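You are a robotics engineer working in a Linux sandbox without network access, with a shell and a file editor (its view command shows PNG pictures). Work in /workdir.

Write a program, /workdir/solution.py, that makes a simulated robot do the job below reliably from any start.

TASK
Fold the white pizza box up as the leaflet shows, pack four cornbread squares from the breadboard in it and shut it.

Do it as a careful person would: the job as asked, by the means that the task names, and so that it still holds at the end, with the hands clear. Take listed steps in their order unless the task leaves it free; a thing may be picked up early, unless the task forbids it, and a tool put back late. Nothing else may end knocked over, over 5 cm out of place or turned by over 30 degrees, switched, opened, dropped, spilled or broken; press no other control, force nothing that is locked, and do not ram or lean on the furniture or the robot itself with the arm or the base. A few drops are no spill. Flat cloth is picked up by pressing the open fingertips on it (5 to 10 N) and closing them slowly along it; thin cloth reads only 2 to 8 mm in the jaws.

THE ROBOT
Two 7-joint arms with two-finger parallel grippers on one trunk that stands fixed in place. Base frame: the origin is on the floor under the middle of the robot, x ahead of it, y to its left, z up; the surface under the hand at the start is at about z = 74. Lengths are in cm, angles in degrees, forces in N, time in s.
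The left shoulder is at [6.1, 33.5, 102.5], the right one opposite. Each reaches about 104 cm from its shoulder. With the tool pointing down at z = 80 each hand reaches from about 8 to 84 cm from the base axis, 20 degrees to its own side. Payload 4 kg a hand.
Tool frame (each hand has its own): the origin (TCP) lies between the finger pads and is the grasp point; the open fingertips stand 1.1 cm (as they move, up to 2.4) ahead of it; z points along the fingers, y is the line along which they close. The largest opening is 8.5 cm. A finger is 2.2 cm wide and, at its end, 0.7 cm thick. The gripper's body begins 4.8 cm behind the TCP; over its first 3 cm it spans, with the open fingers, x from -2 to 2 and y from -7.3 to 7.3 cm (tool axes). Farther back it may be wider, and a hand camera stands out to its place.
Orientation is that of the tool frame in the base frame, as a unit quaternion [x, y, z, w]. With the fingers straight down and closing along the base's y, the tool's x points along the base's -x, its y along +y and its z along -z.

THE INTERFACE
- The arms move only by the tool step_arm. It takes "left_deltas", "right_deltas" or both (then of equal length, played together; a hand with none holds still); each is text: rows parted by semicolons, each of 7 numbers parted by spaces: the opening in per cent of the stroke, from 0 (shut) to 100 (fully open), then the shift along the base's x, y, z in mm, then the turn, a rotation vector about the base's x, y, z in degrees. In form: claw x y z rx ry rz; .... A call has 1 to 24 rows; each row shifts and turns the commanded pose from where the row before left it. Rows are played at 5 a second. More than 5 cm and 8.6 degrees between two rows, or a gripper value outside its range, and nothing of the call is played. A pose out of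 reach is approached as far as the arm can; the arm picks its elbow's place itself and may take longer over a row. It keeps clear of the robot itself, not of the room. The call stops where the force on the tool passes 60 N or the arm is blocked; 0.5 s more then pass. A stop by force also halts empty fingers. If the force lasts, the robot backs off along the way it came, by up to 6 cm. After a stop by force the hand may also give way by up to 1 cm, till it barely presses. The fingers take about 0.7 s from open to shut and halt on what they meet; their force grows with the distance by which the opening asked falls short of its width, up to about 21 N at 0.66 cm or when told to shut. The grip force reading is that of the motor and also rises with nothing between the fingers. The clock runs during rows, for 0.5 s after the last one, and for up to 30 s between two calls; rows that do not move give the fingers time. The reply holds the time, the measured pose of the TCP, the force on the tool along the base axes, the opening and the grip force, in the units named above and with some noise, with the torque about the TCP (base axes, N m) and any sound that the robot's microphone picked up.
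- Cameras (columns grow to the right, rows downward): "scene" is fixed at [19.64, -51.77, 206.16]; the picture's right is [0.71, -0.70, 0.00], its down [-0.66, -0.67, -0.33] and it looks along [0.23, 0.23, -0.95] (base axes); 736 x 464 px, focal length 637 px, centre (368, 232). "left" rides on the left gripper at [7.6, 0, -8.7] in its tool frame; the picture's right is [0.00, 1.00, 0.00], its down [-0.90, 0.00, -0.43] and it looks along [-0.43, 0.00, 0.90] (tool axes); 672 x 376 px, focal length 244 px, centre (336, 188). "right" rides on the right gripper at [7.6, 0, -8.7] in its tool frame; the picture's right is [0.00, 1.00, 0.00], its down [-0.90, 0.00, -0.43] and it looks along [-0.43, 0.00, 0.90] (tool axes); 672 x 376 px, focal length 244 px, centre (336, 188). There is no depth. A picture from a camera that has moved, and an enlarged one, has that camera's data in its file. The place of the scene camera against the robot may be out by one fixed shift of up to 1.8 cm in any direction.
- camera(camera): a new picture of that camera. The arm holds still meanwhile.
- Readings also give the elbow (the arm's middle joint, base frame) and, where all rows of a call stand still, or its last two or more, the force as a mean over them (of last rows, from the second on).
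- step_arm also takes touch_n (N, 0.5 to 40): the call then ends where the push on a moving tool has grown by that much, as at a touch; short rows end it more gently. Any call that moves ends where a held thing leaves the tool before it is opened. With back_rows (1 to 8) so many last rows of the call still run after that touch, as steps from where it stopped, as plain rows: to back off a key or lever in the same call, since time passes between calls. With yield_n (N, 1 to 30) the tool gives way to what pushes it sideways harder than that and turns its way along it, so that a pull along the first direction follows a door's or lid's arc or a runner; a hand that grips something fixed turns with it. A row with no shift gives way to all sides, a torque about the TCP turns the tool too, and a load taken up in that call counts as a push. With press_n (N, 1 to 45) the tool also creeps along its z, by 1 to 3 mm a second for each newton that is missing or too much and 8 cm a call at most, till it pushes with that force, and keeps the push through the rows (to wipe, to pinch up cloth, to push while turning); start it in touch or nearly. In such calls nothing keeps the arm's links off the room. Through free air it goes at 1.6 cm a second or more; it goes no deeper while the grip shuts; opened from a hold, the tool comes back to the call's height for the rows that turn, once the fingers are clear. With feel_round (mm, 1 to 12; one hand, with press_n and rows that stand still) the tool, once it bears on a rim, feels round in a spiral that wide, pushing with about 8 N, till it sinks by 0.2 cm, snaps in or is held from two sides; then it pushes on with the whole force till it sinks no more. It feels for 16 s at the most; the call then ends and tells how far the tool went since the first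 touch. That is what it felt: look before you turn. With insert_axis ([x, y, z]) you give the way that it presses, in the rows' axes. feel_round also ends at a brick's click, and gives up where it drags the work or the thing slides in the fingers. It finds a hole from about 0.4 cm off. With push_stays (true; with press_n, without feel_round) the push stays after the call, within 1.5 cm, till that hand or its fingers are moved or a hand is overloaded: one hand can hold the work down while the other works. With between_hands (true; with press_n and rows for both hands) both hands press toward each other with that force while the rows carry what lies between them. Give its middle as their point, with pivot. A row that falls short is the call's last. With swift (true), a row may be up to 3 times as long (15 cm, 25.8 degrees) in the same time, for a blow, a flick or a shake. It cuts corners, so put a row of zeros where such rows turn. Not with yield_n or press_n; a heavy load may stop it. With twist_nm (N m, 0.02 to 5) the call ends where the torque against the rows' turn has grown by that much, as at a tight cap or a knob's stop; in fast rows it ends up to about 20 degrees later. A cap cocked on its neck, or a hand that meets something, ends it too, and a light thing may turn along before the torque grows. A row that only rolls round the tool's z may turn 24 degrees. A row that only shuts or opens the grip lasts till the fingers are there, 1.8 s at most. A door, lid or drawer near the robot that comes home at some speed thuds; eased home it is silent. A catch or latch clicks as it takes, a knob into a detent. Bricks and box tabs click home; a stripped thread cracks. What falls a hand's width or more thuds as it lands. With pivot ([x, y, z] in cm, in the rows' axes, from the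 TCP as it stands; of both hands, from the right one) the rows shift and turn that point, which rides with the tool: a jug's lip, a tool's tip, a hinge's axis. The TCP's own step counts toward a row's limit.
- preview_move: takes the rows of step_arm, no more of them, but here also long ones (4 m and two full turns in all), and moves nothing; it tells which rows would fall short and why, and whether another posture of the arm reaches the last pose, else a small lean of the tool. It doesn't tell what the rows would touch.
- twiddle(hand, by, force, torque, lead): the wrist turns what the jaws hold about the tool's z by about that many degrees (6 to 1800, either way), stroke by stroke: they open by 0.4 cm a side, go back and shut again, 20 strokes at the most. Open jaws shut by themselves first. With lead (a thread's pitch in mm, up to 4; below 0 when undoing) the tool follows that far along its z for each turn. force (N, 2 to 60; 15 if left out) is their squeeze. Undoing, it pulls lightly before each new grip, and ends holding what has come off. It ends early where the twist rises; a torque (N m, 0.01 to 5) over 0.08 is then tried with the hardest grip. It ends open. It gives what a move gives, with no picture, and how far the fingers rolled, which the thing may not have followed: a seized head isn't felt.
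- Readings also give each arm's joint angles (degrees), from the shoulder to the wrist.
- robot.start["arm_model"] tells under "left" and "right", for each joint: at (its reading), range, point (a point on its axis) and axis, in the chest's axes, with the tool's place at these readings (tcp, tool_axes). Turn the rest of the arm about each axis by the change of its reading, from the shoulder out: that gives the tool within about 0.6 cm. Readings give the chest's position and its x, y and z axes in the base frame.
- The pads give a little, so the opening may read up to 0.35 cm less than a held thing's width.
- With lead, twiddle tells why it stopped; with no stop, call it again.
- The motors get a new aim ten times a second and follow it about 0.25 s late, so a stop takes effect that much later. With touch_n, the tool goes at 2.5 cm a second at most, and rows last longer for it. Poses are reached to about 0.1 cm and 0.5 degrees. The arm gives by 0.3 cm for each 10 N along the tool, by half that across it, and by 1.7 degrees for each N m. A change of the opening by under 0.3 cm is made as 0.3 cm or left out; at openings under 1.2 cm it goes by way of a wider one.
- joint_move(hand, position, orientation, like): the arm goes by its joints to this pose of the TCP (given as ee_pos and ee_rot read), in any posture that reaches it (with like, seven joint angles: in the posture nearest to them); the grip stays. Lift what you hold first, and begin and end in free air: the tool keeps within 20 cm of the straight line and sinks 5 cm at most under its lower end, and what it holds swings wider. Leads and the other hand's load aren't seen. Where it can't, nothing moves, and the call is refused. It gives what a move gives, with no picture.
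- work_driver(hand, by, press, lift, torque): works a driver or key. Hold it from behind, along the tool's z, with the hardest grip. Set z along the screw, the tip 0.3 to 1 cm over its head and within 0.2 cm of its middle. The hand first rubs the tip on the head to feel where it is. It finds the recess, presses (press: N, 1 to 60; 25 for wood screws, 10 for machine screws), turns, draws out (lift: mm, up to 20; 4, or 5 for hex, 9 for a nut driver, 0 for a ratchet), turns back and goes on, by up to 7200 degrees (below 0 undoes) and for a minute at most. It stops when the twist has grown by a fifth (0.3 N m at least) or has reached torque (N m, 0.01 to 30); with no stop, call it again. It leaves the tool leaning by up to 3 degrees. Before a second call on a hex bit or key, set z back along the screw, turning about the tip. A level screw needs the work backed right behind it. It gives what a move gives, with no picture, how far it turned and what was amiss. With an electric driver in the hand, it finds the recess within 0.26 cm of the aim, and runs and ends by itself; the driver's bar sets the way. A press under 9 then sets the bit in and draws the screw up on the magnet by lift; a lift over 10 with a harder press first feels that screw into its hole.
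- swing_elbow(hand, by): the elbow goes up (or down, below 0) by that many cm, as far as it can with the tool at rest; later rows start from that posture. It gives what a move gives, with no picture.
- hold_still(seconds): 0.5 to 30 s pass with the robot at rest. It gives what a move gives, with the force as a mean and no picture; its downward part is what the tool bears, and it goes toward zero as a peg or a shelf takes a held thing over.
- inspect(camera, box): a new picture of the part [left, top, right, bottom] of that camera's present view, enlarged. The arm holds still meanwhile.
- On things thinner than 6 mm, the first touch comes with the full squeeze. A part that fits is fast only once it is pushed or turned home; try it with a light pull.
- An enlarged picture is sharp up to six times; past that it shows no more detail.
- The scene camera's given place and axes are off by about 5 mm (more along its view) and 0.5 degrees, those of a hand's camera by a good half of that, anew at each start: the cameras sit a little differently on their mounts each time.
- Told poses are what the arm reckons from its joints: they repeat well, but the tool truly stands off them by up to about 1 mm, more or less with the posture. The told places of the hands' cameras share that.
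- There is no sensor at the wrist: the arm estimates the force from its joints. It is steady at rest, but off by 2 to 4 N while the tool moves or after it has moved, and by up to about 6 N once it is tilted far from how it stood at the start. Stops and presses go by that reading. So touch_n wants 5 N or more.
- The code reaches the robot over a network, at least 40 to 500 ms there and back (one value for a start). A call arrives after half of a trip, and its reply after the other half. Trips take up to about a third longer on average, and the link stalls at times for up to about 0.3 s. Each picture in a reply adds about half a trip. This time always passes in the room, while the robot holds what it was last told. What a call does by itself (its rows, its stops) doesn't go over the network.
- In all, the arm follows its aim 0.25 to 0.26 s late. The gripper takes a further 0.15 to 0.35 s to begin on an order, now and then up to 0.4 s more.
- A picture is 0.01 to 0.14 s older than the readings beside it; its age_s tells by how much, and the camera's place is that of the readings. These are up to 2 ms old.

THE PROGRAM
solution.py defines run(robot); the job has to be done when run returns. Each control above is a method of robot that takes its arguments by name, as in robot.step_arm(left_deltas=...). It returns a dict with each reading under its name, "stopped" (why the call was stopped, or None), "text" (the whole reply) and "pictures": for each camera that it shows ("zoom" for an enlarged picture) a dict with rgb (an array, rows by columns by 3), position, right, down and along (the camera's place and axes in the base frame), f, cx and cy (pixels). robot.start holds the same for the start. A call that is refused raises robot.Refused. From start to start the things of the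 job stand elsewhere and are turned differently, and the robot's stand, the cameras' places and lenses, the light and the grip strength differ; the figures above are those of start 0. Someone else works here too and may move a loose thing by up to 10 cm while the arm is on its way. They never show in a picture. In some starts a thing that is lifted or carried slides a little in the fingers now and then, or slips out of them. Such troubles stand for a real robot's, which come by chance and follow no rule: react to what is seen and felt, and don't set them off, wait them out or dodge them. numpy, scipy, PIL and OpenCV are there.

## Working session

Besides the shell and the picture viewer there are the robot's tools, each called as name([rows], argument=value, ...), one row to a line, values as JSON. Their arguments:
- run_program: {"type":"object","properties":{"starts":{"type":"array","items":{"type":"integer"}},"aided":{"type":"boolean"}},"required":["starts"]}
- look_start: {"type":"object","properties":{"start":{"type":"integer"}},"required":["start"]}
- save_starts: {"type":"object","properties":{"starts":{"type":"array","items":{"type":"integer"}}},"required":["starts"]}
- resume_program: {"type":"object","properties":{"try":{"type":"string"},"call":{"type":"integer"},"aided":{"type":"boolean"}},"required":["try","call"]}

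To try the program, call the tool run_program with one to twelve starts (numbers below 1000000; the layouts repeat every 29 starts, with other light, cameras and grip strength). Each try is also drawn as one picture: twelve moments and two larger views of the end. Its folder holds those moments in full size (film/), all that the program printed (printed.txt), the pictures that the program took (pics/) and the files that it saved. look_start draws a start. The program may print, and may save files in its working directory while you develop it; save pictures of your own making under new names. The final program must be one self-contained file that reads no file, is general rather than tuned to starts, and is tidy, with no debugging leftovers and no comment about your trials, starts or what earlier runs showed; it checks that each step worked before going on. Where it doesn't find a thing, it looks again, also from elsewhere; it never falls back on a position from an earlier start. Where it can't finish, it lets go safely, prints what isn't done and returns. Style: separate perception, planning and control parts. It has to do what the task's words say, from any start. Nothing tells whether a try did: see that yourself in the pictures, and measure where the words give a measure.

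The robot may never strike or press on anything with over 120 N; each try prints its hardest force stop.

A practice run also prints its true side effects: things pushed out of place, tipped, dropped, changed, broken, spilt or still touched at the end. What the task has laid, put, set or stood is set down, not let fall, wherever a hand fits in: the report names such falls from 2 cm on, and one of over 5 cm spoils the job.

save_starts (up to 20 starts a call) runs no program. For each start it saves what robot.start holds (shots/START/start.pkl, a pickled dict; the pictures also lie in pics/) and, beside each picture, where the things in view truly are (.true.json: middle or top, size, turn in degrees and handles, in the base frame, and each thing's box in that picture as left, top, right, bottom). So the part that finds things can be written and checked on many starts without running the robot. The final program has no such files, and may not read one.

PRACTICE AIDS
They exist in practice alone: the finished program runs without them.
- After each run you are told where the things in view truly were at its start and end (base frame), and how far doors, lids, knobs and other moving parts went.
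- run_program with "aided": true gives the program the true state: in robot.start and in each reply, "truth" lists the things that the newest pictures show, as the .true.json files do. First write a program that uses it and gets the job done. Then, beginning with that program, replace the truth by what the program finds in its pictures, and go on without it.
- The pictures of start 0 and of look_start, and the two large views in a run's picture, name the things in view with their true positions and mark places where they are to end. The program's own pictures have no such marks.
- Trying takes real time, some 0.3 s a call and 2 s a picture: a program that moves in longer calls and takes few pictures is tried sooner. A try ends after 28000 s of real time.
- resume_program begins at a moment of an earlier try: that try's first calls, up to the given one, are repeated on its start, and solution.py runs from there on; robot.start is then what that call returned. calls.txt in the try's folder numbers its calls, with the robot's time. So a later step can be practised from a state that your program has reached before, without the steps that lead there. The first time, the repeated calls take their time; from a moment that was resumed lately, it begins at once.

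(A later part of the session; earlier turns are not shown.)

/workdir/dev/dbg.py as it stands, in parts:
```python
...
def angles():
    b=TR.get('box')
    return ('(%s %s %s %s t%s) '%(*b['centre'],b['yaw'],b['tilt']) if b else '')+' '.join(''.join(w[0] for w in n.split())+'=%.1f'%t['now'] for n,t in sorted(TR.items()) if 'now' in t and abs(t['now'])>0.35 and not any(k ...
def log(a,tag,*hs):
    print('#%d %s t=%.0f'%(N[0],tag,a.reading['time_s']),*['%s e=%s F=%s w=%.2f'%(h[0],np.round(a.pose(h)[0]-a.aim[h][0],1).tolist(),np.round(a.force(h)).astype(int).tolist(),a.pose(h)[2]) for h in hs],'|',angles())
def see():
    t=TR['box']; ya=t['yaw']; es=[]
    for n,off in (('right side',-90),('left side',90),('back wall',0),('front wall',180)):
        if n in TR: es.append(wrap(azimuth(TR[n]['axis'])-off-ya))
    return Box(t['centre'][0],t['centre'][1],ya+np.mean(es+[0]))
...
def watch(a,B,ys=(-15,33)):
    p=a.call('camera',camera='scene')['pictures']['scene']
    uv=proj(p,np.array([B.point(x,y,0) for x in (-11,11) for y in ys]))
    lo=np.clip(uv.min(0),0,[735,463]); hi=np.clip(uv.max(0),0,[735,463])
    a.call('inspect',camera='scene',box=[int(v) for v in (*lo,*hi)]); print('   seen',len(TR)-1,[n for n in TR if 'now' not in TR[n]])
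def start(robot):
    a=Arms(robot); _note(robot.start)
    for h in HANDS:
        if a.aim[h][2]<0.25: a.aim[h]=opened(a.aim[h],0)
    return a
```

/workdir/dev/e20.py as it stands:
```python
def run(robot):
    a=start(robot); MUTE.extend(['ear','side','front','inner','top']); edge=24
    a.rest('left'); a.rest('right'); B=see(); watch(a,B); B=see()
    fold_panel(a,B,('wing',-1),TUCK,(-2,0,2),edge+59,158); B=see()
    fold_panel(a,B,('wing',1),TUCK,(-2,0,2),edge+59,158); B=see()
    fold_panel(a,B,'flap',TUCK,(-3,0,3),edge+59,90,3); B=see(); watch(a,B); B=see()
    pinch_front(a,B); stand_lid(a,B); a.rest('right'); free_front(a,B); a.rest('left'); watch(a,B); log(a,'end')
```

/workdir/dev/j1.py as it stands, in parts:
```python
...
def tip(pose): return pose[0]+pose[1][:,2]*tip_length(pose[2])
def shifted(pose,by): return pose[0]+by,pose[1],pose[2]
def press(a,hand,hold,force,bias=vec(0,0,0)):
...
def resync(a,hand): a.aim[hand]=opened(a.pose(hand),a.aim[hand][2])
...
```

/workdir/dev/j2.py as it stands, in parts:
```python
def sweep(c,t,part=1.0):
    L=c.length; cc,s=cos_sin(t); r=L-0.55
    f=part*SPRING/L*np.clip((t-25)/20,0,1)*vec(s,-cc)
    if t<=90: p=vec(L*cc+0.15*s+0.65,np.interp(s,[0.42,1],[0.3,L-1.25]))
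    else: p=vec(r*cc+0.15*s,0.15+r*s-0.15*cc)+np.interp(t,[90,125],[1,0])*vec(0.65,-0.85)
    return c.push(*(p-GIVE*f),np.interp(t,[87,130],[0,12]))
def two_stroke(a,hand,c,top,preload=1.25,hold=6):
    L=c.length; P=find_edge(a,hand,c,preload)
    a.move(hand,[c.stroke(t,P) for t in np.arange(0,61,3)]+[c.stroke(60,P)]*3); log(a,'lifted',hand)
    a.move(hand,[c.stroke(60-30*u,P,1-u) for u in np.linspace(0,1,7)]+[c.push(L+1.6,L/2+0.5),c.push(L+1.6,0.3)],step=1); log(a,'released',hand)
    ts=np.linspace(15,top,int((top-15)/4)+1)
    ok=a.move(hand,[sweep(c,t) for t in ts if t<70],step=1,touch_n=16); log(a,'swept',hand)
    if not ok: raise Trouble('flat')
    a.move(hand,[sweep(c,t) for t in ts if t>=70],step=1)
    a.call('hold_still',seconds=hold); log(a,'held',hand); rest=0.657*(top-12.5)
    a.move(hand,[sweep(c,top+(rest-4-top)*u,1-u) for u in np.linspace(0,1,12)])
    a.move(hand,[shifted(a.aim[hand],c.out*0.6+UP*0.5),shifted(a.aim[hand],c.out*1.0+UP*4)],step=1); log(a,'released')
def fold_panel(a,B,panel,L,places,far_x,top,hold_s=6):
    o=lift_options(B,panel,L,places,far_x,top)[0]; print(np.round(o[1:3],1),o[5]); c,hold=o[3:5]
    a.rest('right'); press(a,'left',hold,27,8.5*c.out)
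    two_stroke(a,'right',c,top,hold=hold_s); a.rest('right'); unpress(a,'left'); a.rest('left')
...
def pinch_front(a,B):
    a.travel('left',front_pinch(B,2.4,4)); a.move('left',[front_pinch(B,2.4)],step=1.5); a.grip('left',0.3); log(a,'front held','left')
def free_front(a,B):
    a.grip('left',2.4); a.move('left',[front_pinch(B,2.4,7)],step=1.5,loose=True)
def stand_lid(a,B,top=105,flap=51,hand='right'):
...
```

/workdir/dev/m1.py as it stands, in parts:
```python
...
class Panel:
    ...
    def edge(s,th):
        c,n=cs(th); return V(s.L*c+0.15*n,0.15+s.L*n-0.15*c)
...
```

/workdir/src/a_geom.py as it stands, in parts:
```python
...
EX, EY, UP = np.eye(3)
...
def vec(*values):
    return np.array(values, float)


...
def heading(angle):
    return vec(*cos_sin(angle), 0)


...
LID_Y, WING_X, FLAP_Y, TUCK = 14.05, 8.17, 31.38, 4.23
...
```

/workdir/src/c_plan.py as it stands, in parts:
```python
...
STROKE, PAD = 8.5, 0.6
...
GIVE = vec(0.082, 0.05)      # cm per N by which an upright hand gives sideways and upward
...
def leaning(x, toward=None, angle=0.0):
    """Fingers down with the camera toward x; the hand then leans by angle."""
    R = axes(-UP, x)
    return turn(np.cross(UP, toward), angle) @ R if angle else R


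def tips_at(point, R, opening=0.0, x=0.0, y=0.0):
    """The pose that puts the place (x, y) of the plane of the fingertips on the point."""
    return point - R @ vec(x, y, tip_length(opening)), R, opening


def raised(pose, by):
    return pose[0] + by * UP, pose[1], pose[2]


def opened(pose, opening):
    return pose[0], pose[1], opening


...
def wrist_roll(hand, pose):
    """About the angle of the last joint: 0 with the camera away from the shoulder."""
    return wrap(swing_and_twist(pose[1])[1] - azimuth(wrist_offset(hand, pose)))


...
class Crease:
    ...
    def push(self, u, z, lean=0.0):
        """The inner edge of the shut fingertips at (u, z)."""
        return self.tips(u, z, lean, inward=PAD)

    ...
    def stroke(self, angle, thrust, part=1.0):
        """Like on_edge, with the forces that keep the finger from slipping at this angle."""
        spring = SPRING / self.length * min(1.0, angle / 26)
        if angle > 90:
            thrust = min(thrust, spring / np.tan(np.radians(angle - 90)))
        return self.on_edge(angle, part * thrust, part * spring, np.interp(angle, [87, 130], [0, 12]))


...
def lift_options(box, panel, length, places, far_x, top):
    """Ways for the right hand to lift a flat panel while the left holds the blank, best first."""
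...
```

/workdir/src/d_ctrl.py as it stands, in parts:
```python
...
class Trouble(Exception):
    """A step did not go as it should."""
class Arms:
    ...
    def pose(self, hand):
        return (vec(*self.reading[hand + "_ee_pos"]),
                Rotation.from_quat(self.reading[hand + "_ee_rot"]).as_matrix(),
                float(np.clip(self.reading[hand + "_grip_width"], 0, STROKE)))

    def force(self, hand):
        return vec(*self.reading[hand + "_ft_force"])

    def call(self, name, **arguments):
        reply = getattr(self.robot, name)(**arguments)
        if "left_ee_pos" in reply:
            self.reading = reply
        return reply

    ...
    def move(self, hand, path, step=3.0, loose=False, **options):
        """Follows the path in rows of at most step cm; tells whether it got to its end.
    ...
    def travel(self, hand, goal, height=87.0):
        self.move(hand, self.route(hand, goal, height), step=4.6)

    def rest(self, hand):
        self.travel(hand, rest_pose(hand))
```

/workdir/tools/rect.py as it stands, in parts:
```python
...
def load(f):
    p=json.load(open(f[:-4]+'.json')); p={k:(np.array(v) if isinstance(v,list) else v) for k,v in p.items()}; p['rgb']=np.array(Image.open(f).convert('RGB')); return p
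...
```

resume_program(try="030_start1", call=159, aided=true)

```text
start 1: the program ran to its end; ended at 600 s after 95 calls; force stops 0; side effects: none; picture: runs/037_start1/film.png
truly, at the start (base frame, cm): white pizza box middle [60.8, -18.3, 74.1], turned 166.0 degrees; cornbread square middle [68.2, 7.6, 76.5], turned 90.0 degrees; white pizza box inside top [60.7, -18.4, 74.3], turned 166.0 degrees; cornbread square middle [59.3, 15.9, 76.5], turned 91.0 degrees; cornbread square middle [59.0, 7.9, 76.5], turned 87.0 degrees; cornbread square middle [68.5, 15.6, 76.5], turned 85.0 degrees; white pizza box right side middle [50.0, -15.6, 74.1], turned to 0.0 degrees (shut 90.0, open 0.0); white pizza box right back ear middle [47.2, -26.8, 74.1], turned to 0.0 degrees (shut 90.0, open 0.0); white pizza box back wall middle [57.9, -29.5, 74.1], turned to -0.0 degrees (shut 90.0, open 0.0); white pizza box right front ear middle [52.9, -4.2, 74.1], turned to -0.0 degrees (shut 90.0, open 0.0); white pizza box front wall middle [63.6, -7.0, 74.1], turned to -0.0 degrees (shut 90.0, open 0.0); white pizza box right lid wing middle [45.3, -38.2, 74.1], turned to 0.0 degrees (shut 90.0, open 0.0); napkin middle [60.7, 32.2, 75.8], its own corners [[64.8, 34.4, 74.1], [70.3, 28.4, 74.1], [62.2, 23.3, 74.1], [49.6, 41.0, 74.1]], 29% lying open; white pizza box wall top middle [64.3, -4.3, 74.1], turned to -0.0 degrees (shut 90.0, open 0.0); white pizza box left side middle [71.5, -21.0, 74.1], turned to 0.0 degrees (shut 90.0, open 0.0); white pizza box lid middle [55.2, -40.3, 74.1], turned to 0.0 degrees (shut 90.0, open 0.0)
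truly, at the end (base frame, cm): white pizza box middle [47.7, -20.1, 74.2], turned 179.0 degrees; cornbread square middle [68.2, 7.6, 76.5], turned 90.0 degrees; white pizza box inside top [47.7, -20.3, 74.3], turned 179.0 degrees; cornbread square middle [59.3, 15.9, 76.5], turned 91.0 degrees; cornbread square middle [59.0, 7.9, 76.5], turned 87.0 degrees; cornbread square middle [68.5, 15.6, 76.5], turned 85.0 degrees; white pizza box right lid wing middle [37.3, -43.0, 74.2], turned to 0.1 degrees (shut 90.0, open 0.0); white pizza box lid flap middle [47.2, -53.5, 74.2], turned to 0.0 degrees (shut 90.0, open 0.0); white pizza box lid middle [47.4, -42.9, 74.1], turned to 0.0 degrees (shut 90.0, open 0.0); white pizza box left lid wing middle [55.7, -43.3, 76.1], turned to 85.4 degrees (shut 90.0, open 0.0); white pizza box right back ear middle [41.6, -29.2, 76.7], turned to 82.3 degrees (shut 90.0, open 0.0); white pizza box back wall middle [47.5, -31.8, 74.2], turned to -0.0 degrees (shut 90.0, open 0.0); napkin middle [60.7, 32.2, 75.8], its own corners [[64.8, 34.4, 74.1], [70.3, 28.4, 74.1], [62.2, 23.3, 74.1], [49.6, 41.0, 74.1]], 29% lying open; white pizza box left back ear middle [53.5, -29.4, 76.7], turned to 82.9 degrees (shut 90.0, open 0.0); breadboard middle [63.7, 11.8, 74.5], turned 88.0 degrees; white pizza box right side middle [39.0, -20.0, 76.6], turned to 88.8 degrees (shut 90.0, open 0.0)
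truly, parts that move: white pizza box right side turns from 90 (shut) to 0 (open) degrees: 0 at the start, 0 to 88.8 on the way, 88.8 at the end; white pizza box right back ear turns from 90 (shut) to 0 (open) degrees: 0 at the start, 0 to 82.4 on the way, 82.3 at the end; white pizza box back wall turns from 90 (shut) to 0 (open) degrees: -0 at the start, -0 to -0 on the way, -0 at the end; white pizza box right front ear turns from 90 (shut) to 0 (open) degrees: -0 at the start, -0 to -0 on the way, -0 at the end; white pizza box front wall turns from 90 (shut) to 0 (open) degrees: -0 at the start, -0 to 89.6 on the way, 89.6 at the end; white pizza box right lid wing turns from 90 (shut) to 0 (open) degrees: 0 at the start, 0 to 0.1 on the way, 0.1 at the end; white pizza box wall top turns from 90 (shut) to 0 (open) degrees: -0 at the start, -0 to 80.4 on the way, 77.9 at the end; white pizza box left side turns from 90 (shut) to 0 (open) degrees: 0 at the start, 0 to 88.8 on the way, 88.8 at the end
7 l e=[1.4, -0.3, 2.7] F=[4, 0, 23] w=0.00 | (47.8 -19.7 74.2 179.0 t0) llw=85.4
#35 edge t=455 r e=[-0.1, -0.0, 0.5] F=[-4, 1, 7] w=0.00 | (47.8 -19.7 74.2 179.0 t0) llw=85.4
#36 edge t=457 r e=[-0.1, 0.0, 0.5] F=[-4, 2, 5] w=0.00 | (47.8 -19.7 74.2 179.0 t0) llw=85.4
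#37 edge t=458 r e=[-0.1, 0.0, 0.5] F=[-4, 1, 5] w=0.00 | (47.8 -19.7 74.2 179.0 t0) llw=85.4
   shift -4.83 bent 0.10
#40 lifted t=466 r e=[0.1, 0.0, 0.3] F=[0, 1, -2] w=0.00 | (47.8 -19.7 74.2 179.0 t0) llw=85.4
#41 released t=470 r e=[0.0, -0.0, 0.3] F=[2, 2, -2] w=0.00 | (47.8 -19.7 74.2 179.0 t0) llw=85.4
#42 swept t=473 r e=[0.1, 0.0, 0.3] F=[-2, 0, -2] w=0.00 | (47.8 -19.7 74.2 179.0 t0) llw=85.4
#44 held t=485 r e=[0.1, 0.0, 0.3] F=[-1, 0, -2] w=0.00 | (47.8 -19.7 74.2 179.0 t0) llw=85.4
#46 released t=489 | (47.8 -19.7 74.2 179.0 t0) llw=85.4
[3.8 7.6] (0, 11, 0, 0, 38)
#57 held t=514 l e=[0.5, -0.2, 2.8] F=[-2, 8, 24] w=0.00 | (47.8 -20.2 74.2 179.0 t0) llw=85.4
#60 edge t=520 r e=[0.1, 0.0, 0.5] F=[-1, 0, 2] w=0.00 | (47.8 -20.2 74.2 179.0 t0) llw=85.4
#61 edge t=522 r e=[0.1, 0.1, 0.5] F=[-1, 0, 1] w=0.00 | (47.8 -20.2 74.2 179.0 t0) llw=85.4
#62 edge t=524 r e=[0.1, 0.1, 0.5] F=[0, -2, 1] w=0.00 | (47.8 -20.2 74.2 179.0 t0) llw=85.4
   shift -5.50 bent -0.06
#65 lifted t=532 r e=[-0.0, 0.1, 0.3] F=[1, 1, -3] w=0.00 | (47.8 -20.3 74.2 179.0 t0) llw=85.4
#66 released t=535 r e=[0.0, 0.1, 0.3] F=[0, 0, -2] w=0.00 | (47.8 -20.3 74.2 179.0 t0) llw=85.4
#67 swept t=539 r e=[-0.0, 0.1, 0.4] F=[-1, 2, -1] w=0.00 | (47.8 -20.3 74.2 179.0 t0) llw=85.4
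#69 held t=544 r e=[0.0, 0.1, 0.4] F=[1, 0, -2] w=0.00 | (47.8 -20.3 74.2 179.0 t0) llw=85.4
#71 released t=549 | (47.8 -20.3 74.2 179.0 t0) llw=85.4
   seen 12 ['box', 'inside', 'napkin', 'breadboard', 'sq']
#80 front held t=566 l e=[-0.0, 0.1, 0.1] F=[-2, -1, -1] w=0.96 | (47.7 -20.1 74.2 179.0 t0) 
#83 flap gripped t=572 r e=[0.1, 0.1, 0.4] F=[2, 1, -2] w=0.00 | (47.7 -20.2 74.2 179.0 t0) llw=85.4
gap 6.943284629937936
#84 lid 50 t=576 r e=[0.1, 0.1, 0.4] F=[0, 0, -3] w=0.00 | (47.7 -20.1 74.2 179.0 t0) llw=85.4
#85 lid 105 t=580 r e=[0.1, 0.1, 0.4] F=[-1, 1, -3] w=0.00 | (47.7 -20.2 74.2 179.0 t0) 
#86 held t=585 r e=[0.0, 0.0, 0.4] F=[-1, 1, -3] w=0.00 | (47.7 -20.2 74.2 179.0 t0) 
#88 opened t=590 r e=[0.1, 0.1, 0.4] F=[0, 2, -4] w=3.00 | (47.7 -20.2 74.2 179.0 t0) llw=85.4
#89 free t=591 | (47.7 -20.1 74.2 179.0 t0) llw=85.4
   seen 12 ['box', 'inside', 'napkin', 'breadboard', 'sq']
#95 end t=600 | (47.7 -20.1 74.2 179.0 t0) llw=85.4
```

```bash
cd /workdir; head -16 runs/037_start1/printed.txt | cut -c1-200; grep -h "edge t=" runs/0{27,31,33}_start1/printed.txt | cut -c1-110
```

```text
   seen 12 ['box', 'inside', 'napkin', 'breadboard', 'sq']
[2.6 5.8] (0, 11, 0, 0, 38)
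#11 held t=386 l e=[-0.4, -1.0, 3.0] F=[-10, 2, 26] w=0.00 | (47.9 -19.8 74.2 179.0 t0) 
#14 edge t=394 r e=[1.1, -0.0, 0.6] F=[17, -1, -4] w=0.00 | (47.9 -19.8 74.2 179.0 t0) llw=4.5
   shift -0.09 bent 1.16
#15 lifted t=399 r e=[0.0, -0.1, 0.2] F=[-2, 1, -3] w=0.00 | (47.9 -19.8 74.2 179.0 t0) llw=26.5
#16 released t=402 r e=[0.1, -0.1, 0.1] F=[-1, 3, -2] w=0.00 | (47.9 -19.8 74.2 179.0 t0) llw=26.5
#17 swept t=406 r e=[0.1, -0.1, 0.2] F=[5, 2, -4] w=0.00 | (47.9 -19.8 74.2 179.0 t0) llw=76.9
#19 held t=418 r e=[-0.1, -0.1, 0.3] F=[0, 2, 1] w=0.00 | (47.9 -19.8 74.2 179.0 t0) llw=158.5
#21 released t=423 | (47.9 -19.8 74.2 179.0 t0) llw=85.4
[3.2 3.1] (-2, 11, -3, -30, 38)
#32 held t=447 l e=[1.4, -0.3, 2.7] F=[4, 0, 23] w=0.00 | (47.8 -19.7 74.2 179.0 t0) llw=85.4
#35 edge t=455 r e=[-0.1, -0.0, 0.5] F=[-4, 1, 7] w=0.00 | (47.8 -19.7 74.2 179.0 t0) llw=85.4
#36 edge t=457 r e=[-0.1, 0.0, 0.5] F=[-4, 2, 5] w=0.00 | (47.8 -19.7 74.2 179.0 t0) llw=85.4
#37 edge t=458 r e=[-0.1, 0.0, 0.5] F=[-4, 1, 5] w=0.00 | (47.8 -19.7 74.2 179.0 t0) llw=85.4
   shift -4.83 bent 0.10
#16 edge t=34 r e=[-1.1, 0.4, 0.2] F=[-18, 3, 7] w=0.00 | (60.8 -18.3 74.1 166.0 t0) 
#45 edge t=112 r e=[1.1, 0.1, 0.5] F=[19, 3, -2] w=0.00 | (47.9 -19.8 74.1 180.0 t0) ls=2.9 rbe=-3.9 rfe=-3.2 
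#46 edge t=113 r e=[1.3, 0.1, 0.6] F=[20, 3, -2] w=0.00 | (47.8 -19.8 74.1 180.0 t0) ls=4.1 rbe=-3.9 rfe=-3.2 
#113 edge t=272 l e=[0.1, 0.7, 0.3] F=[-3, 12, 6] w=0.00 | (47.8 -20.0 74.1 179.0 t0) lbe=83.0 lfe=83.4 ls=86.
#14 edge t=393 r e=[-0.0, -1.1, 0.2] F=[1, -16, -4] w=0.00 | (47.8 -19.8 74.2 179.0 t0) 
#15 edge t=394 r e=[-0.0, -1.4, 0.3] F=[-1, -20, -4] w=0.00 | (47.8 -19.8 74.2 179.0 t0) 
#10 edge t=452 r e=[1.0, 0.0, 0.5] F=[14, 0, -4] w=0.00 | (47.8 -19.8 74.2 179.0 t0) llw=3.9 lf=101.4
#11 edge t=453 r e=[1.1, 0.1, 0.5] F=[17, 0, -3] w=0.00 | (47.7 -19.8 74.2 179.0 t0) llw=4.6 lf=101.4
#33 edge t=510 r e=[-0.9, 0.0, 0.2] F=[-14, 0, 5] w=0.00 | (47.7 -19.8 74.2 179.0 t0) llw=34.3 lf=101.4
#34 edge t=511 r e=[-1.2, 0.0, 0.2] F=[-19, -1, 7] w=0.00 | (47.7 -19.8 74.2 179.0 t0) llw=34.3 lf=101.4
```

```bash
cd /workdir; sed -n '188,193p' runs/037_start1/calls.txt; cat > dev/e21.py <<'E'
def probe(a,c,z,us,hand='right',lean=0):
    L=c.length
    a.travel(hand,c.push(L+1.5,1.5,lean),76); a.move(hand,[c.push(L+1.5,0.6,lean)],step=2); f0=a.force(hand)
    a.move(hand,[c.push(L+1.5,z,lean)],step=0.25); out=[]
    for u in us:
        a.move(hand,[c.push(L+u,z,lean)],step=0.25); t=tip(a.pose(hand))-c.origin; f=a.force(hand)-f0
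        out.append('%.2f/%.2f(%d,%d)'%(t@c.out-L-PAD,t[2],f@c.out,f[2]))
    print('z',z,'lean',lean,*out,angles()[-22:])
    a.move(hand,[c.push(L+0.3,z,lean),c.push(L+1.5,1.5,lean)],step=0.7)
def run(robot):
    a=start(robot); MUTE.extend(['ear','side','front','inner','top']); edge=24; B=see()
    o=lift_options(B,('wing',1),TUCK,(-2,0,2),edge+59,158)[0]; c,hold=o[3:5]
    press(a,'left',hold,27,8.5*c.out)
    for z in (-0.25,-0.5,-0.8,-0.25,-0.5):
        probe(a,c,z,(1.5,0.3,-0.2,-0.5,-0.8,-1.1,-1.4,-1.7))
E
./mk src/a_geom.py src/c_plan.py src/d_ctrl.py dev/dbg.py dev/j1.py dev/j2.py dev/e21.py
```

```text
188 443.6 s step_arm
189 445.0 s step_arm
190 446.4 s step_arm
191 447.2 s step_arm
192 450.9 s step_arm
193 451.7 s step_arm
```

resume_program(try="037_start1", call=184, aided=true)

```text
start 1: the program ran to its end; ended at 518 s after 66 calls; force stops 0; side effects: pizza lid is still touched; picture: runs/038_start1/film.png
truly, at the start (base frame, cm): white pizza box middle [60.8, -18.3, 74.1], turned 166.0 degrees; cornbread square middle [68.2, 7.6, 76.5], turned 90.0 degrees; white pizza box inside top [60.7, -18.4, 74.3], turned 166.0 degrees; cornbread square middle [59.3, 15.9, 76.5], turned 91.0 degrees; cornbread square middle [59.0, 7.9, 76.5], turned 87.0 degrees; cornbread square middle [68.5, 15.6, 76.5], turned 85.0 degrees; white pizza box right side middle [50.0, -15.6, 74.1], turned to 0.0 degrees (shut 90.0, open 0.0); white pizza box right back ear middle [47.2, -26.8, 74.1], turned to 0.0 degrees (shut 90.0, open 0.0); white pizza box back wall middle [57.9, -29.5, 74.1], turned to -0.0 degrees (shut 90.0, open 0.0); white pizza box right front ear middle [52.9, -4.2, 74.1], turned to -0.0 degrees (shut 90.0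, open 0.0); white pizza box front wall middle [63.6, -7.0, 74.1], turned to -0.0 degrees (shut 90.0, open 0.0); white pizza box right lid wing middle [45.3, -38.2, 74.1], turned to 0.0 degrees (shut 90.0, open 0.0); napkin middle [60.7, 32.2, 75.8], its own corners [[64.8, 34.4, 74.1], [70.3, 28.4, 74.1], [62.2, 23.3, 74.1], [49.6, 41.0, 74.1]], 29% lying open; white pizza box wall top middle [64.3, -4.3, 74.1], turned to -0.0 degrees (shut 90.0, open 0.0); white pizza box left side middle [71.5, -21.0, 74.1], turned to 0.0 degrees (shut 90.0, open 0.0); white pizza box lid middle [55.2, -40.3, 74.1], turned to 0.0 degrees (shut 90.0, open 0.0)
truly, at the end (base frame, cm): white pizza box middle [47.9, -19.7, 74.2], turned 180.0 degrees; cornbread square middle [68.2, 7.6, 76.5], turned 90.0 degrees; white pizza box inside top [47.9, -19.9, 74.3], turned 180.0 degrees; cornbread square middle [59.3, 15.9, 76.5], turned 91.0 degrees; cornbread square middle [59.0, 7.9, 76.5], turned 87.0 degrees; cornbread square middle [68.5, 15.6, 76.5], turned 85.0 degrees; white pizza box lid middle [47.7, -42.4, 74.1], turned to 0.0 degrees (shut 90.0, open 0.0); white pizza box right lid wing middle [37.6, -42.7, 74.2], turned to 0.5 degrees (shut 90.0, open 0.0); white pizza box back wall middle [47.8, -31.3, 74.1], turned to -0.0 degrees (shut 90.0, open 0.0); white pizza box left lid wing middle [56.0, -42.8, 76.1], turned to 85.4 degrees (shut 90.0, open 0.0); white pizza box left back ear middle [53.8, -28.9, 76.7], turned to 82.9 degrees (shut 90.0, open 0.0); white pizza box right back ear middle [41.8, -28.8, 76.7], turned to 82.4 degrees (shut 90.0, open 0.0); white pizza box lid flap middle [47.6, -53.1, 74.2], turned to 0.1 degrees (shut 90.0, open 0.0); white pizza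 box left side middle [56.6, -19.8, 76.6], turned to 88.8 degrees (shut 90.0, open 0.0); white pizza box right side middle [39.2, -19.6, 76.6], turned to 88.8 degrees (shut 90.0, open 0.0); white pizza box inner wall middle [47.9, -11.2, 76.8], turned to 98.7 degrees (shut 90.0, open 0.0)
truly, parts that move: white pizza box right side turns from 90 (shut) to 0 (open) degrees: 0 at the start, 0 to 88.8 on the way, 88.8 at the end; white pizza box right back ear turns from 90 (shut) to 0 (open) degrees: 0 at the start, 0 to 82.4 on the way, 82.4 at the end; white pizza box back wall turns from 90 (shut) to 0 (open) degrees: -0 at the start, -0 to -0 on the way, -0 at the end; white pizza box right front ear turns from 90 (shut) to 0 (open) degrees: -0 at the start, -0 to -0 on the way, -0 at the end; white pizza box front wall turns from 90 (shut) to 0 (open) degrees: -0 at the start, -0 to 89.5 on the way, 89.5 at the end; white pizza box right lid wing turns from 90 (shut) to 0 (open) degrees: 0 at the start, 0 to 0.5 on the way, 0.5 at the end; white pizza box wall top turns from 90 (shut) to 0 (open) degrees: -0 at the start, -0 to 80.4 on the way, 80.3 at the end; white pizza box left side turns from 90 (shut) to 0 (open) degrees: 0 at the start, 0 to 88.8 on the way, 88.8 at the end
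#6 held t=445 l e=[1.4, -0.6, 2.7] F=[4, -2, 24] w=0.00 | (47.9 -19.7 74.2 179.0 t0) llw=85.4
z -0.25 lean 0 1.54/-0.02(0,5) 0.46/-0.02(4,8) -0.02/-0.01(3,9) -0.18/-0.01(4,9) -0.22/-0.01(9,10) -0.27/-0.03(12,11) -0.30/0.00(16,13) -0.34/0.00(19,14) 4.2 179.0 t0) llw=85.4
z -0.5 lean 0 1.49/-0.03(0,10) 0.78/-0.01(8,11) 0.27/-0.01(8,11) -0.11/-0.02(7,11) -0.18/-0.02(10,12) -0.21/-0.02(15,14) -0.24/-0.01(18,14) -0.27/-0.01(21,16) 4.2 179.0 t0) llw=85.4
z -0.8 lean 0 1.54/-0.01(3,20) 1.09/-0.02(14,24) 0.54/-0.01(14,23) 0.28/-0.02(14,23) -0.06/-0.04(12,21) -0.17/-0.03(15,22) -0.21/-0.03(19,23) -0.25/-0.01(22,24) 4.2 180.0 t0) llw=85.4
z -0.25 lean 0 1.50/0.00(-1,1) 0.39/-0.03(0,1) -0.09/-0.02(0,1) -0.19/-0.02(4,2) -0.22/-0.02(8,3) -0.25/-0.01(12,4) -0.28/-0.02(16,6) -0.32/-0.02(19,7) 4.2 180.0 t0) llw=85.4
z -0.5 lean 0 1.52/-0.03(0,8) 0.63/-0.01(3,11) 0.07/-0.02(3,10) -0.18/-0.02(3,10) -0.19/-0.02(7,11) -0.22/-0.02(10,12) -0.28/-0.03(15,14) -0.29/-0.03(18,15) 4.2 180.0 t0) llw=85.4
```

```bash
cd /workdir; ls runs/037_start1/film; sed -n '176,200p' runs/037_start1/calls.txt | tr '\n' ';'; echo; sed -n '184,196p' runs/038_start1/calls.txt | tr '\n' ';'
```

```text
00_365s.png
01_374s.png
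02_394s.png
03_418s.png
04_441s.png
05_466s.png
06_520s.png
07_549s.png
08_560s.png
09_590s.png
10_600s.png
11_600s.png
176 405.9 s step_arm;177 410.9 s step_arm;178 417.5 s hold_still;179 420.6 s step_arm;180 422.9 s step_arm;181 426.5 s step_arm;182 429.2 s step_arm;183 430.4 s step_arm;184 434.6 s step_arm;185 436.9 s step_arm;186 441.4 s step_arm;187 442.4 s step_arm;188 443.6 s step_arm;189 445.0 s step_arm;190 446.4 s step_arm;191 447.2 s step_arm;192 450.9 s step_arm;193 451.7 s step_arm;194 455.3 s step_arm;195 456.9 s step_arm;196 458.5 s step_arm;197 460.3 s step_arm;198 465.7 s step_arm;199 466.5 s step_arm;200 469.6 s step_arm;
184 434.6 s step_arm;185 439.5 s step_arm;186 440.5 s step_arm;187 441.6 s step_arm;188 442.9 s step_arm;189 444.2 s step_arm;190 445.0 s step_arm;191 449.2 s step_arm;192 450.0 s step_arm;193 451.4 s step_arm;194 452.1 s step_arm;195 453.7 s step_arm;196 454.7 s step_arm;
```

```bash
cd /workdir
python3 - <<'E'
import json,glob
print(sorted({tuple(t['foot_top_z']) for f in glob.glob('shots/*/pics/000_scene.true.json') for t in json.load(open(f))['things'] if t['name']=='white pizza box'}))
E
python3 - <<'E'
s=open('/workdir/dev/j2.py').read()
s=s.replace("r=L-0.55","r=L-0.9").replace("np.interp(t,[90,125],[1,0])*vec(0.65,-0.85)","np.interp(t,[90,125],[1,0])*vec(0.65,-0.5)")
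s='''def settle(a,hand):
    d=a.pose(hand)[0]-a.aim[hand][0]
    if np.abs(d).max()>0.12: print('   drift',hand,np.round(d,2).tolist())
    resync(a,hand)
def find_edge(a,hand,c,preload):
    L=c.length
    a.travel(hand,c.push(L+1.5,2.0)); a.move(hand,[c.push(L+1.5,0.6)],step=0.7); settle(a,hand)
    u=L-preload; a.move(hand,[c.push(L+1.5,-0.4),c.push(u,-0.4)],step=0.25)
    for _ in range(3):
        log(a,'edge',hand); bent=(tip(a.pose(hand))-tip(a.aim[hand]))@c.out
        if bent>preload-0.15: break
        if bent<0.3: raise Trouble('no edge')
        u-=preload-bent+0.1; a.move(hand,[c.push(u,-0.4)],step=0.25)
    print('   shift %.2f bent %.2f'%(u+bent-L,bent)); c.origin=c.origin+np.clip(u+bent-L+0.15,-0.8,0.8)*c.out
    return (bent+0.15)/GIVE[0]
'''+s
s=s.replace("c.push(L+1.6,0.3)],step=1); log(a,'released',hand)","c.push(L+1.6,0.4)],step=1); log(a,'released',hand); settle(a,hand)")
s=s.replace("a.move(hand,[sweep(c,top+(rest-4-top)*u,1-u) for u in np.linspace(0,1,12)])","a.move(hand,[sweep(c,top+(rest-4-top)*u,1-u) for u in np.linspace(0,1,12)]); log(a,'back',hand)")
s=s.replace("step=1); log(a,'released')","step=1); log(a,'released',hand)")
open('/workdir/dev/j2.py','w').write(s)
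E
./mk src/a_geom.py src/c_plan.py src/d_ctrl.py dev/dbg.py dev/j1.py dev/j2.py dev/e20.py
```

```text
[(74.0, 74.3)]
```

resume_program(try="030_start1", call=159, aided=true)

```text
start 1: the program ran to its end; ended at 589 s after 88 calls; force stops 0; side effects: none; picture: runs/039_start1/film.png
truly, at the start (base frame, cm): white pizza box middle [60.8, -18.3, 74.1], turned 166.0 degrees; cornbread square middle [68.2, 7.6, 76.5], turned 90.0 degrees; white pizza box inside top [60.7, -18.4, 74.3], turned 166.0 degrees; cornbread square middle [59.3, 15.9, 76.5], turned 91.0 degrees; cornbread square middle [59.0, 7.9, 76.5], turned 87.0 degrees; cornbread square middle [68.5, 15.6, 76.5], turned 85.0 degrees; white pizza box right side middle [50.0, -15.6, 74.1], turned to 0.0 degrees (shut 90.0, open 0.0); white pizza box right back ear middle [47.2, -26.8, 74.1], turned to 0.0 degrees (shut 90.0, open 0.0); white pizza box back wall middle [57.9, -29.5, 74.1], turned to -0.0 degrees (shut 90.0, open 0.0); white pizza box right front ear middle [52.9, -4.2, 74.1], turned to -0.0 degrees (shut 90.0, open 0.0); white pizza box front wall middle [63.6, -7.0, 74.1], turned to -0.0 degrees (shut 90.0, open 0.0); white pizza box right lid wing middle [45.3, -38.2, 74.1], turned to 0.0 degrees (shut 90.0, open 0.0); napkin middle [60.7, 32.2, 75.8], its own corners [[64.8, 34.4, 74.1], [70.3, 28.4, 74.1], [62.2, 23.3, 74.1], [49.6, 41.0, 74.1]], 29% lying open; white pizza box wall top middle [64.3, -4.3, 74.1], turned to -0.0 degrees (shut 90.0, open 0.0); white pizza box left side middle [71.5, -21.0, 74.1], turned to 0.0 degrees (shut 90.0, open 0.0); white pizza box lid middle [55.2, -40.3, 74.1], turned to 0.0 degrees (shut 90.0, open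 0.0)
truly, at the end (base frame, cm): white pizza box middle [47.7, -19.9, 74.1], turned 180.0 degrees; cornbread square middle [68.2, 7.6, 76.5], turned 90.0 degrees; white pizza box inside top [47.7, -20.1, 74.3], turned 180.0 degrees; cornbread square middle [59.3, 15.9, 76.5], turned 91.0 degrees; cornbread square middle [59.0, 7.9, 76.5], turned 87.0 degrees; cornbread square middle [68.5, 15.6, 76.5], turned 85.0 degrees; white pizza box lid flap middle [47.5, -46.0, 90.4], turned to 51.6 degrees (shut 90.0, open 0.0); white pizza box right lid wing middle [39.2, -38.5, 84.5], turned to 84.3 degrees (shut 90.0, open 0.0); white pizza box lid middle [47.6, -39.5, 82.8], turned to 1.6 degrees (shut 90.0, open 0.0); white pizza box left lid wing middle [55.9, -38.6, 84.5], turned to 85.7 degrees (shut 90.0, open 0.0); white pizza box right back ear middle [41.7, -29.0, 76.7], turned to 84.5 degrees (shut 90.0, open 0.0); white pizza box back wall middle [47.6, -31.0, 75.7], turned to 38.7 degrees (shut 90.0, open 0.0); napkin middle [60.7, 32.2, 75.8], its own corners [[64.8, 34.4, 74.1], [70.3, 28.4, 74.1], [62.2, 23.3, 74.1], [49.6, 41.0, 74.1]], 29% lying open; white pizza box left back ear middle [53.6, -29.1, 76.7], turned to 84.5 degrees (shut 90.0, open 0.0); breadboard middle [63.7, 11.8, 74.5], turned 88.0 degrees; white pizza box right side middle [39.0, -19.9, 76.6], turned to 88.8 degrees (shut 90.0, open 0.0)
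truly, parts that move: white pizza box right side turns from 90 (shut) to 0 (open) degrees: 0 at the start, 0 to 88.8 on the way, 88.8 at the end; white pizza box right back ear turns from 90 (shut) to 0 (open) degrees: 0 at the start, 0 to 84.5 on the way, 84.5 at the end; white pizza box back wall turns from 90 (shut) to 0 (open) degrees: -0 at the start, -0.1 to 38.8 on the way, 38.7 at the end; white pizza box right front ear turns from 90 (shut) to 0 (open) degrees: -0 at the start, -0 to -0 on the way, -0 at the end; white pizza box front wall turns from 90 (shut) to 0 (open) degrees: -0 at the start, -0 to 90.1 on the way, 89.6 at the end; white pizza box right lid wing turns from 90 (shut) to 0 (open) degrees: 0 at the start, 0 to 158.7 on the way, 84.3 at the end; white pizza box wall top turns from 90 (shut) to 0 (open) degrees: -0 at the start, -0 to 80.4 on the way, 76.5 at the end; white pizza box left side turns from 90 (shut) to 0 (open) degrees: 0 at the start, 0 to 88.8 on the way, 88.8 at the end
=466 r e=[-0.0, 0.1, 0.1] F=[0, 3, -3] w=0.00 | (47.9 -19.6 74.2 180.0 t0) llw=85.7 rlw=26.8
#39 swept t=470 r e=[-0.3, 0.0, 0.1] F=[-7, 0, 3] w=0.00 | (47.9 -19.6 74.2 180.0 t0) llw=85.7 rlw=67.0
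#41 held t=481 r e=[-0.1, 0.1, 0.1] F=[-2, 2, 1] w=0.00 | (47.9 -19.6 74.2 180.0 t0) llw=85.7 rlw=158.7
#42 back t=484 r e=[0.2, 0.0, 0.6] F=[-2, 0, 11] w=0.00 | (47.9 -19.6 74.2 180.0 t0) llw=85.7 rlw=91.8
#43 released t=486 r e=[0.0, 0.1, 0.0] F=[-1, -1, -3] w=0.00 | (47.9 -19.6 74.2 180.0 t0) llw=85.7 rlw=84.3
[3.8 7.6] (0, 11, 0, 0, 38)
#54 held t=510 l e=[0.8, -0.4, 2.9] F=[-1, 8, 27] w=0.00 | (47.8 -19.9 74.2 179.0 t0) llw=85.7 rlw=84.3
   drift right [-0.01, 0.13, 0.03]
#57 edge t=517 r e=[0.1, -1.2, 0.4] F=[0, -14, 4] w=0.00 | (47.8 -19.9 74.2 179.0 t0) llw=85.7 rlw=84.3
   shift -0.03 bent 1.22
#58 lifted t=522 r e=[0.0, -0.6, 0.5] F=[-2, -7, 6] w=0.00 | (47.8 -19.9 74.2 179.0 t0) llw=85.7 lf=64.4 rlw=84.3
#59 released t=525 r e=[-0.0, -0.0, 0.0] F=[-1, 1, -3] w=0.00 | (47.8 -19.9 74.2 179.0 t0) llw=85.7 lf=31.2 rlw=84.3
#60 swept t=529 r e=[-0.1, -0.1, -0.0] F=[-1, -2, -4] w=0.00 | (47.8 -19.9 74.2 179.0 t0) llw=85.7 lf=74.2 rlw=84.3
#62 held t=534 r e=[-0.1, -0.1, -0.0] F=[-1, -1, -4] w=0.00 | (47.8 -19.9 74.2 179.0 t0) llw=85.7 lf=96.5 rlw=84.3
#63 back t=537 r e=[-0.0, -0.0, -0.0] F=[-1, 3, 0] w=0.00 | (47.8 -19.9 74.2 179.0 t0) llw=85.7 lf=53.7 rlw=84.3
#64 released t=540 r e=[-0.0, 0.0, -0.0] F=[-1, 2, -2] w=0.00 | (47.8 -19.9 74.2 179.0 t0) llw=85.7 lf=53.7 rlw=84.3
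   seen 12 ['box', 'inside', 'napkin', 'breadboard', 'sq']
#73 front held t=556 l e=[-0.0, -0.0, 0.0] F=[-2, -1, 0] w=0.96 | (47.8 -20.0 74.2 179.0 t0) rlw=84.3
#76 flap gripped t=562 r e=[-0.0, -0.0, -0.1] F=[-2, 2, -3] w=0.28 | (47.7 -20.0 74.2 179.0 t0) llw=85.7 lf=58.8 rlw=84.3
gap 6.943284629937936
#77 lid 50 t=566 r e=[-0.0, -0.1, 0.0] F=[0, 0, -3] w=0.32 | (47.7 -20.0 74.3 179.0 t1) llw=85.7 l=15.0 lf=42.7 rlw=84.3
#78 lid 105 t=569 r e=[-0.0, -0.1, 0.0] F=[-1, -1, -2] w=0.32 | (47.8 -20.0 74.2 180.0 t0) llw=85.7 l=13.8 lf=32.1 rlw=84.3
#79 held t=575 r e=[-0.0, -0.1, 0.0] F=[-1, -1, -2] w=0.32 | (47.8 -19.9 74.2 180.0 t0) llw=85.7 l=13.8 lf=32.0 rlw=84.3
#81 opened t=579 r e=[0.0, -0.1, -0.0] F=[0, 2, -2] w=3.00 | (47.7 -20.0 74.2 180.0 t0) llw=85.7 l=1.8 lf=51.6 rlw=84.3
#82 free t=581 | (47.8 -20.0 74.2 180.0 t0) llw=85.7 l=1.7 lf=51.6
   seen 12 ['box', 'inside', 'napkin', 'breadboard', 'sq']
#88 end t=588 | (47.7 -19.9 74.1 180.0 t0) bw=38.7 llw=85.7 l=1.6 lf=51.6 rlw=84.3
```

```bash
cd /workdir
python3 - <<'E'
import json,glob,collections
c=collections.Counter(); b=collections.Counter()
for n in range(29):
    T=json.load(open(f'shots/{n}/pics/000_scene.true.json'))['things']
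    for t in T:
        if t['name']=='cornbread square': c[tuple(t['size'])]+=1
        if t['name']=='breadboard': b[tuple(t['size'])]+=1
print(c,b)
s=open('/workdir/dev/j2.py').read()
old=s[s.index("    a.move(hand,[sweep(c,top+(rest-4-top)"):s.index("def fold_panel")]
new="""    a.move(hand,[c.stroke(top+(rest+6-top)*u,0,0.5*(1-u)) for u in np.linspace(0,1,12)]); log(a,'back',hand)
    a.move(hand,[shifted(a.aim[hand],c.out*0.2+UP*1.0),shifted(a.aim[hand],c.out*0.5+UP*4)],step=1); log(a,'released',hand)
"""
s=s.replace(old,new)
s=s.replace("""    a.move(hand,[c.stroke(top+(rest+6-top)*u,0,0.5*(1-u)) for u in np.linspace(0,1,12)]); log""","""    if top<120: a.move(hand,[sweep(c,top+(rest-top)*u,1-u) for u in np.linspace(0,1,8)]+[shifted(sweep(c,rest,0),c.out*0.8)],step=1)
    else: a.move(hand,[c.stroke(top+(rest+6-top)*u,0,0.5*(1-u)) for u in np.linspace(0,1,12)])
    log""")
open('/workdir/dev/j2.py','w').write(s)
E
cat > dev/e22.py <<'E'
def run(robot):
    a=start(robot); MUTE.extend(['ear','side','front','inner','top']); edge=24
    a.rest('left'); a.rest('right'); B=see(); watch(a,B); B=see()
    fold_panel(a,B,('wing',-1),TUCK,(-2,0,2),edge+59,159); B=see()
    fold_panel(a,B,('wing',1),TUCK,(-2,0,2),edge+59,159); B=see()
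    fold_panel(a,B,'flap',TUCK,(-3,0,3),edge+59,84,3); B=see(); watch(a,B); B=see()
    pinch_front(a,B); stand_lid(a,B); a.rest('right'); free_front(a,B); a.rest('left'); a.call('camera',camera='scene'); log(a,'end')
    q=min(TR['sq'],key=lambda t:t['centre'][0]); print(q); h='left'
    R=min((leaning(heading(q['yaw']+s)) for s in (90,-90)),key=lambda R:abs(wrist_roll(h,(vec(*q['centre']),R,0))))
    P=tips_at(vec(*q['centre'][:2],76.0),R,5.8)
    a.travel(h,raised(P,6)); a.call('camera',camera=h); a.move(h,[P],step=1.5)
    for w in (5.2,4.8,5.2,4.7,5.2,4.6,5.2,4.5,5.2,4.4,5.2,4.3):
        a.move(h,[opened(P,w)]*4,loose=True); print(w,a.reading['left_grip_width'],a.reading['left_gripper_force'])
E
./mk src/a_geom.py src/c_plan.py src/d_ctrl.py dev/dbg.py dev/j1.py dev/j2.py dev/e22.py
```

```text
Counter({(4.6, 5.2, 3.0): 116}) Counter({(15.0, 19.0, 1.0): 21})
```

resume_program(try="030_start1", call=159, aided=true)

```text
start 1: the program ran to its end; ended at 613 s after 101 calls; force stops 0; side effects: cornbread is still touched; picture: runs/040_start1/film.png
truly, at the start (base frame, cm): white pizza box middle [60.8, -18.3, 74.1], turned 166.0 degrees; cornbread square middle [68.2, 7.6, 76.5], turned 90.0 degrees; white pizza box inside top [60.7, -18.4, 74.3], turned 166.0 degrees; cornbread square middle [59.3, 15.9, 76.5], turned 91.0 degrees; cornbread square middle [59.0, 7.9, 76.5], turned 87.0 degrees; cornbread square middle [68.5, 15.6, 76.5], turned 85.0 degrees; white pizza box right side middle [50.0, -15.6, 74.1], turned to 0.0 degrees (shut 90.0, open 0.0); white pizza box right back ear middle [47.2, -26.8, 74.1], turned to 0.0 degrees (shut 90.0, open 0.0); white pizza box back wall middle [57.9, -29.5, 74.1], turned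 to -0.0 degrees (shut 90.0, open 0.0); white pizza box right front ear middle [52.9, -4.2, 74.1], turned to -0.0 degrees (shut 90.0, open 0.0); white pizza box front wall middle [63.6, -7.0, 74.1], turned to -0.0 degrees (shut 90.0, open 0.0); white pizza box right lid wing middle [45.3, -38.2, 74.1], turned to 0.0 degrees (shut 90.0, open 0.0); napkin middle [60.7, 32.2, 75.8], its own corners [[64.8, 34.4, 74.1], [70.3, 28.4, 74.1], [62.2, 23.3, 74.1], [49.6, 41.0, 74.1]], 29% lying open; white pizza box wall top middle [64.3, -4.3, 74.1], turned to -0.0 degrees (shut 90.0, open 0.0); white pizza box left side middle [71.5, -21.0, 74.1], turned to 0.0 degrees (shut 90.0, open 0.0); white pizza box lid middle [55.2, -40.3, 74.1], turned to 0.0 degrees (shut 90.0, open 0.0)
truly, at the end (base frame, cm): white pizza box middle [47.9, -19.9, 74.1], turned 180.0 degrees; cornbread square middle [68.2, 7.6, 76.5], turned 90.0 degrees; white pizza box inside top [47.9, -20.1, 74.3], turned 180.0 degrees; cornbread square middle [59.3, 15.9, 76.5], turned 91.0 degrees; cornbread square middle [59.0, 8.0, 76.5], turned 87.0 degrees; cornbread square middle [68.5, 15.6, 76.5], turned 85.0 degrees; breadboard middle [63.7, 11.8, 74.5], turned 88.0 degrees; white pizza box lid flap middle [47.8, -45.8, 90.7], turned to 50.8 degrees (shut 90.0, open 0.0); white pizza box right lid wing middle [39.8, -38.4, 84.6], turned to 94.9 degrees (shut 90.0, open 0.0); white pizza box left front ear middle [53.8, -11.1, 76.7], turned to 89.6 degrees (shut 90.0, open 0.0); white pizza box front wall middle [48.0, -10.7, 76.6], turned to 89.6 degrees (shut 90.0, open 0.0); white pizza box wall top middle [48.0, -11.1, 79.1], turned to 76.6 degrees (shut 90.0, open 0.0); white pizza box lid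 middle [47.8, -39.4, 83.0], turned to 2.5 degrees (shut 90.0, open 0.0); white pizza box inner wall middle [48.0, -11.5, 76.8], turned to 102.3 degrees (shut 90.0, open 0.0); napkin middle [60.7, 32.2, 75.8], its own corners [[64.8, 34.4, 74.1], [70.3, 28.4, 74.1], [62.2, 23.3, 74.1], [49.6, 41.0, 74.1]], 29% lying open; white pizza box right front ear middle [42.2, -11.1, 76.7], turned to 89.6 degrees (shut 90.0, open 0.0)
truly, parts that move: white pizza box right side turns from 90 (shut) to 0 (open) degrees: 0 at the start, 0 to 88.8 on the way, 88.8 at the end; white pizza box right back ear turns from 90 (shut) to 0 (open) degrees: 0 at the start, 0 to 84.5 on the way, 84.5 at the end; white pizza box back wall turns from 90 (shut) to 0 (open) degrees: -0 at the start, -0 to 38.9 on the way, 38.9 at the end; white pizza box right front ear turns from 90 (shut) to 0 (open) degrees: -0 at the start, -0 to 89.6 on the way, 89.6 at the end; white pizza box front wall turns from 90 (shut) to 0 (open) degrees: -0 at the start, -0 to 90.2 on the way, 89.6 at the end; white pizza box right lid wing turns from 90 (shut) to 0 (open) degrees: 0 at the start, 0 to 160.7 on the way, 94.9 at the end; white pizza box wall top turns from 90 (shut) to 0 (open) degrees: -0 at the start, -0 to 80.4 on the way, 76.6 at the end; white pizza box left side turns from 90 (shut) to 0 (open) degrees: 0 at the start, 0 to 88.8 on the way, 88.8 at the end
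ld t=481 r e=[-0.1, 0.1, 0.1] F=[-2, 1, 1] w=0.00 | (47.9 -19.7 74.2 180.0 t0) llw=93.3 rlw=160.7
#41 back t=484 r e=[0.0, 0.0, 0.0] F=[-1, 0, -1] w=0.00 | (47.9 -19.7 74.2 180.0 t0) llw=93.3 rlw=95.0
#42 released t=486 r e=[0.0, 0.0, -0.0] F=[0, -1, -3] w=0.00 | (47.9 -19.7 74.2 180.0 t0) llw=93.3 rlw=94.9
[4.1 7.6] (0, 11, 0, 0, 38)
#53 held t=509 l e=[0.8, -0.2, 2.9] F=[-2, 8, 26] w=0.00 | (47.9 -20.0 74.2 180.0 t0) llw=93.3 rlw=94.9
#56 edge t=516 r e=[-0.0, -1.3, 0.4] F=[0, -16, 3] w=0.00 | (47.9 -20.0 74.2 180.0 t0) llw=93.3 rlw=94.9
   shift 0.07 bent 1.32
#57 lifted t=521 r e=[-0.1, -0.7, 0.5] F=[-1, -9, 8] w=0.00 | (47.9 -20.0 74.2 180.0 t0) llw=93.3 lf=64.6 rlw=94.9
#58 released t=524 r e=[-0.1, 0.0, -0.0] F=[-1, 0, -3] w=0.00 | (47.9 -20.0 74.2 180.0 t0) llw=93.3 lf=31.2 rlw=94.9
#59 swept t=528 r e=[-0.1, -0.1, -0.0] F=[-1, -1, -4] w=0.00 | (47.9 -20.0 74.2 180.0 t0) llw=93.3 lf=73.7 rlw=94.9
#61 held t=533 r e=[-0.1, -0.1, -0.1] F=[-1, -2, -5] w=0.00 | (47.9 -20.0 74.2 180.0 t0) llw=93.3 lf=91.4 rlw=94.9
#62 back t=535 r e=[-0.2, 0.0, 0.0] F=[1, 1, -2] w=0.00 | (47.9 -20.0 74.2 180.0 t0) llw=93.3 lf=50.6 rlw=94.9
#63 released t=538 r e=[-0.0, -0.1, -0.0] F=[-1, 1, -1] w=0.00 | (47.9 -20.0 74.2 180.0 t0) llw=93.3 lf=50.6 rlw=94.9
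   seen 12 ['box', 'inside', 'napkin', 'breadboard', 'sq']
#72 front held t=555 l e=[0.0, 0.1, 0.1] F=[-3, -2, -1] w=0.96 | (47.9 -20.0 74.2 179.0 t0) rlw=94.9
#75 flap gripped t=562 r e=[-0.1, 0.1, -0.0] F=[-1, 2, -2] w=0.28 | (47.9 -20.0 74.2 180.0 t0) llw=93.3 lf=58.6 rlw=94.9
gap 6.943284629937938
#76 lid 50 t=565 r e=[-0.1, -0.0, -0.0] F=[0, -1, -3] w=0.28 | (47.9 -20.0 74.3 180.0 t1) llw=93.3 l=16.0 lf=42.4 rlw=94.9
#77 lid 105 t=569 r e=[-0.1, -0.0, 0.0] F=[-1, 0, -2] w=0.28 | (47.9 -19.9 74.2 180.0 t0) llw=93.3 l=13.6 lf=32.2 rlw=94.9
#78 held t=574 r e=[-0.1, -0.0, 0.0] F=[0, 1, -2] w=0.28 | (47.9 -19.9 74.2 180.0 t0) llw=93.3 l=13.6 lf=32.4 rlw=94.9
#80 opened t=579 r e=[-0.1, -0.0, -0.0] F=[1, 2, -2] w=3.00 | (47.9 -19.9 74.2 180.0 t0) llw=93.3 l=2.7 lf=50.8 rlw=94.9
#81 free t=580 | (47.9 -19.9 74.2 180.0 t0) llw=93.3 l=2.6 lf=50.8 rlw=94.9
#86 end t=588 | (47.9 -19.9 74.1 180.0 t0) bw=38.9 llw=93.3 l=2.5 lf=50.8 rlw=94.9
{'name': 'cornbread square', 'centre': [59.0, 7.9, 76.5], 'size': [4.6, 5.2, 3.0], 'yaw': 87.0, 'tilt': 0, 'foot_top_z': [75.0, 78.0]}
5.2 5.24 0.0
4.8 4.84 0.0
5.2 5.24 0.0
4.7 4.72 0.1
5.2 5.24 0.0
4.6 4.64 0.1
5.2 5.24 0.1
4.5 4.56 1.1
5.2 5.28 0.1
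4.4 4.48 5.0
5.2 5.2 0.1
4.3 4.48 4.2
```

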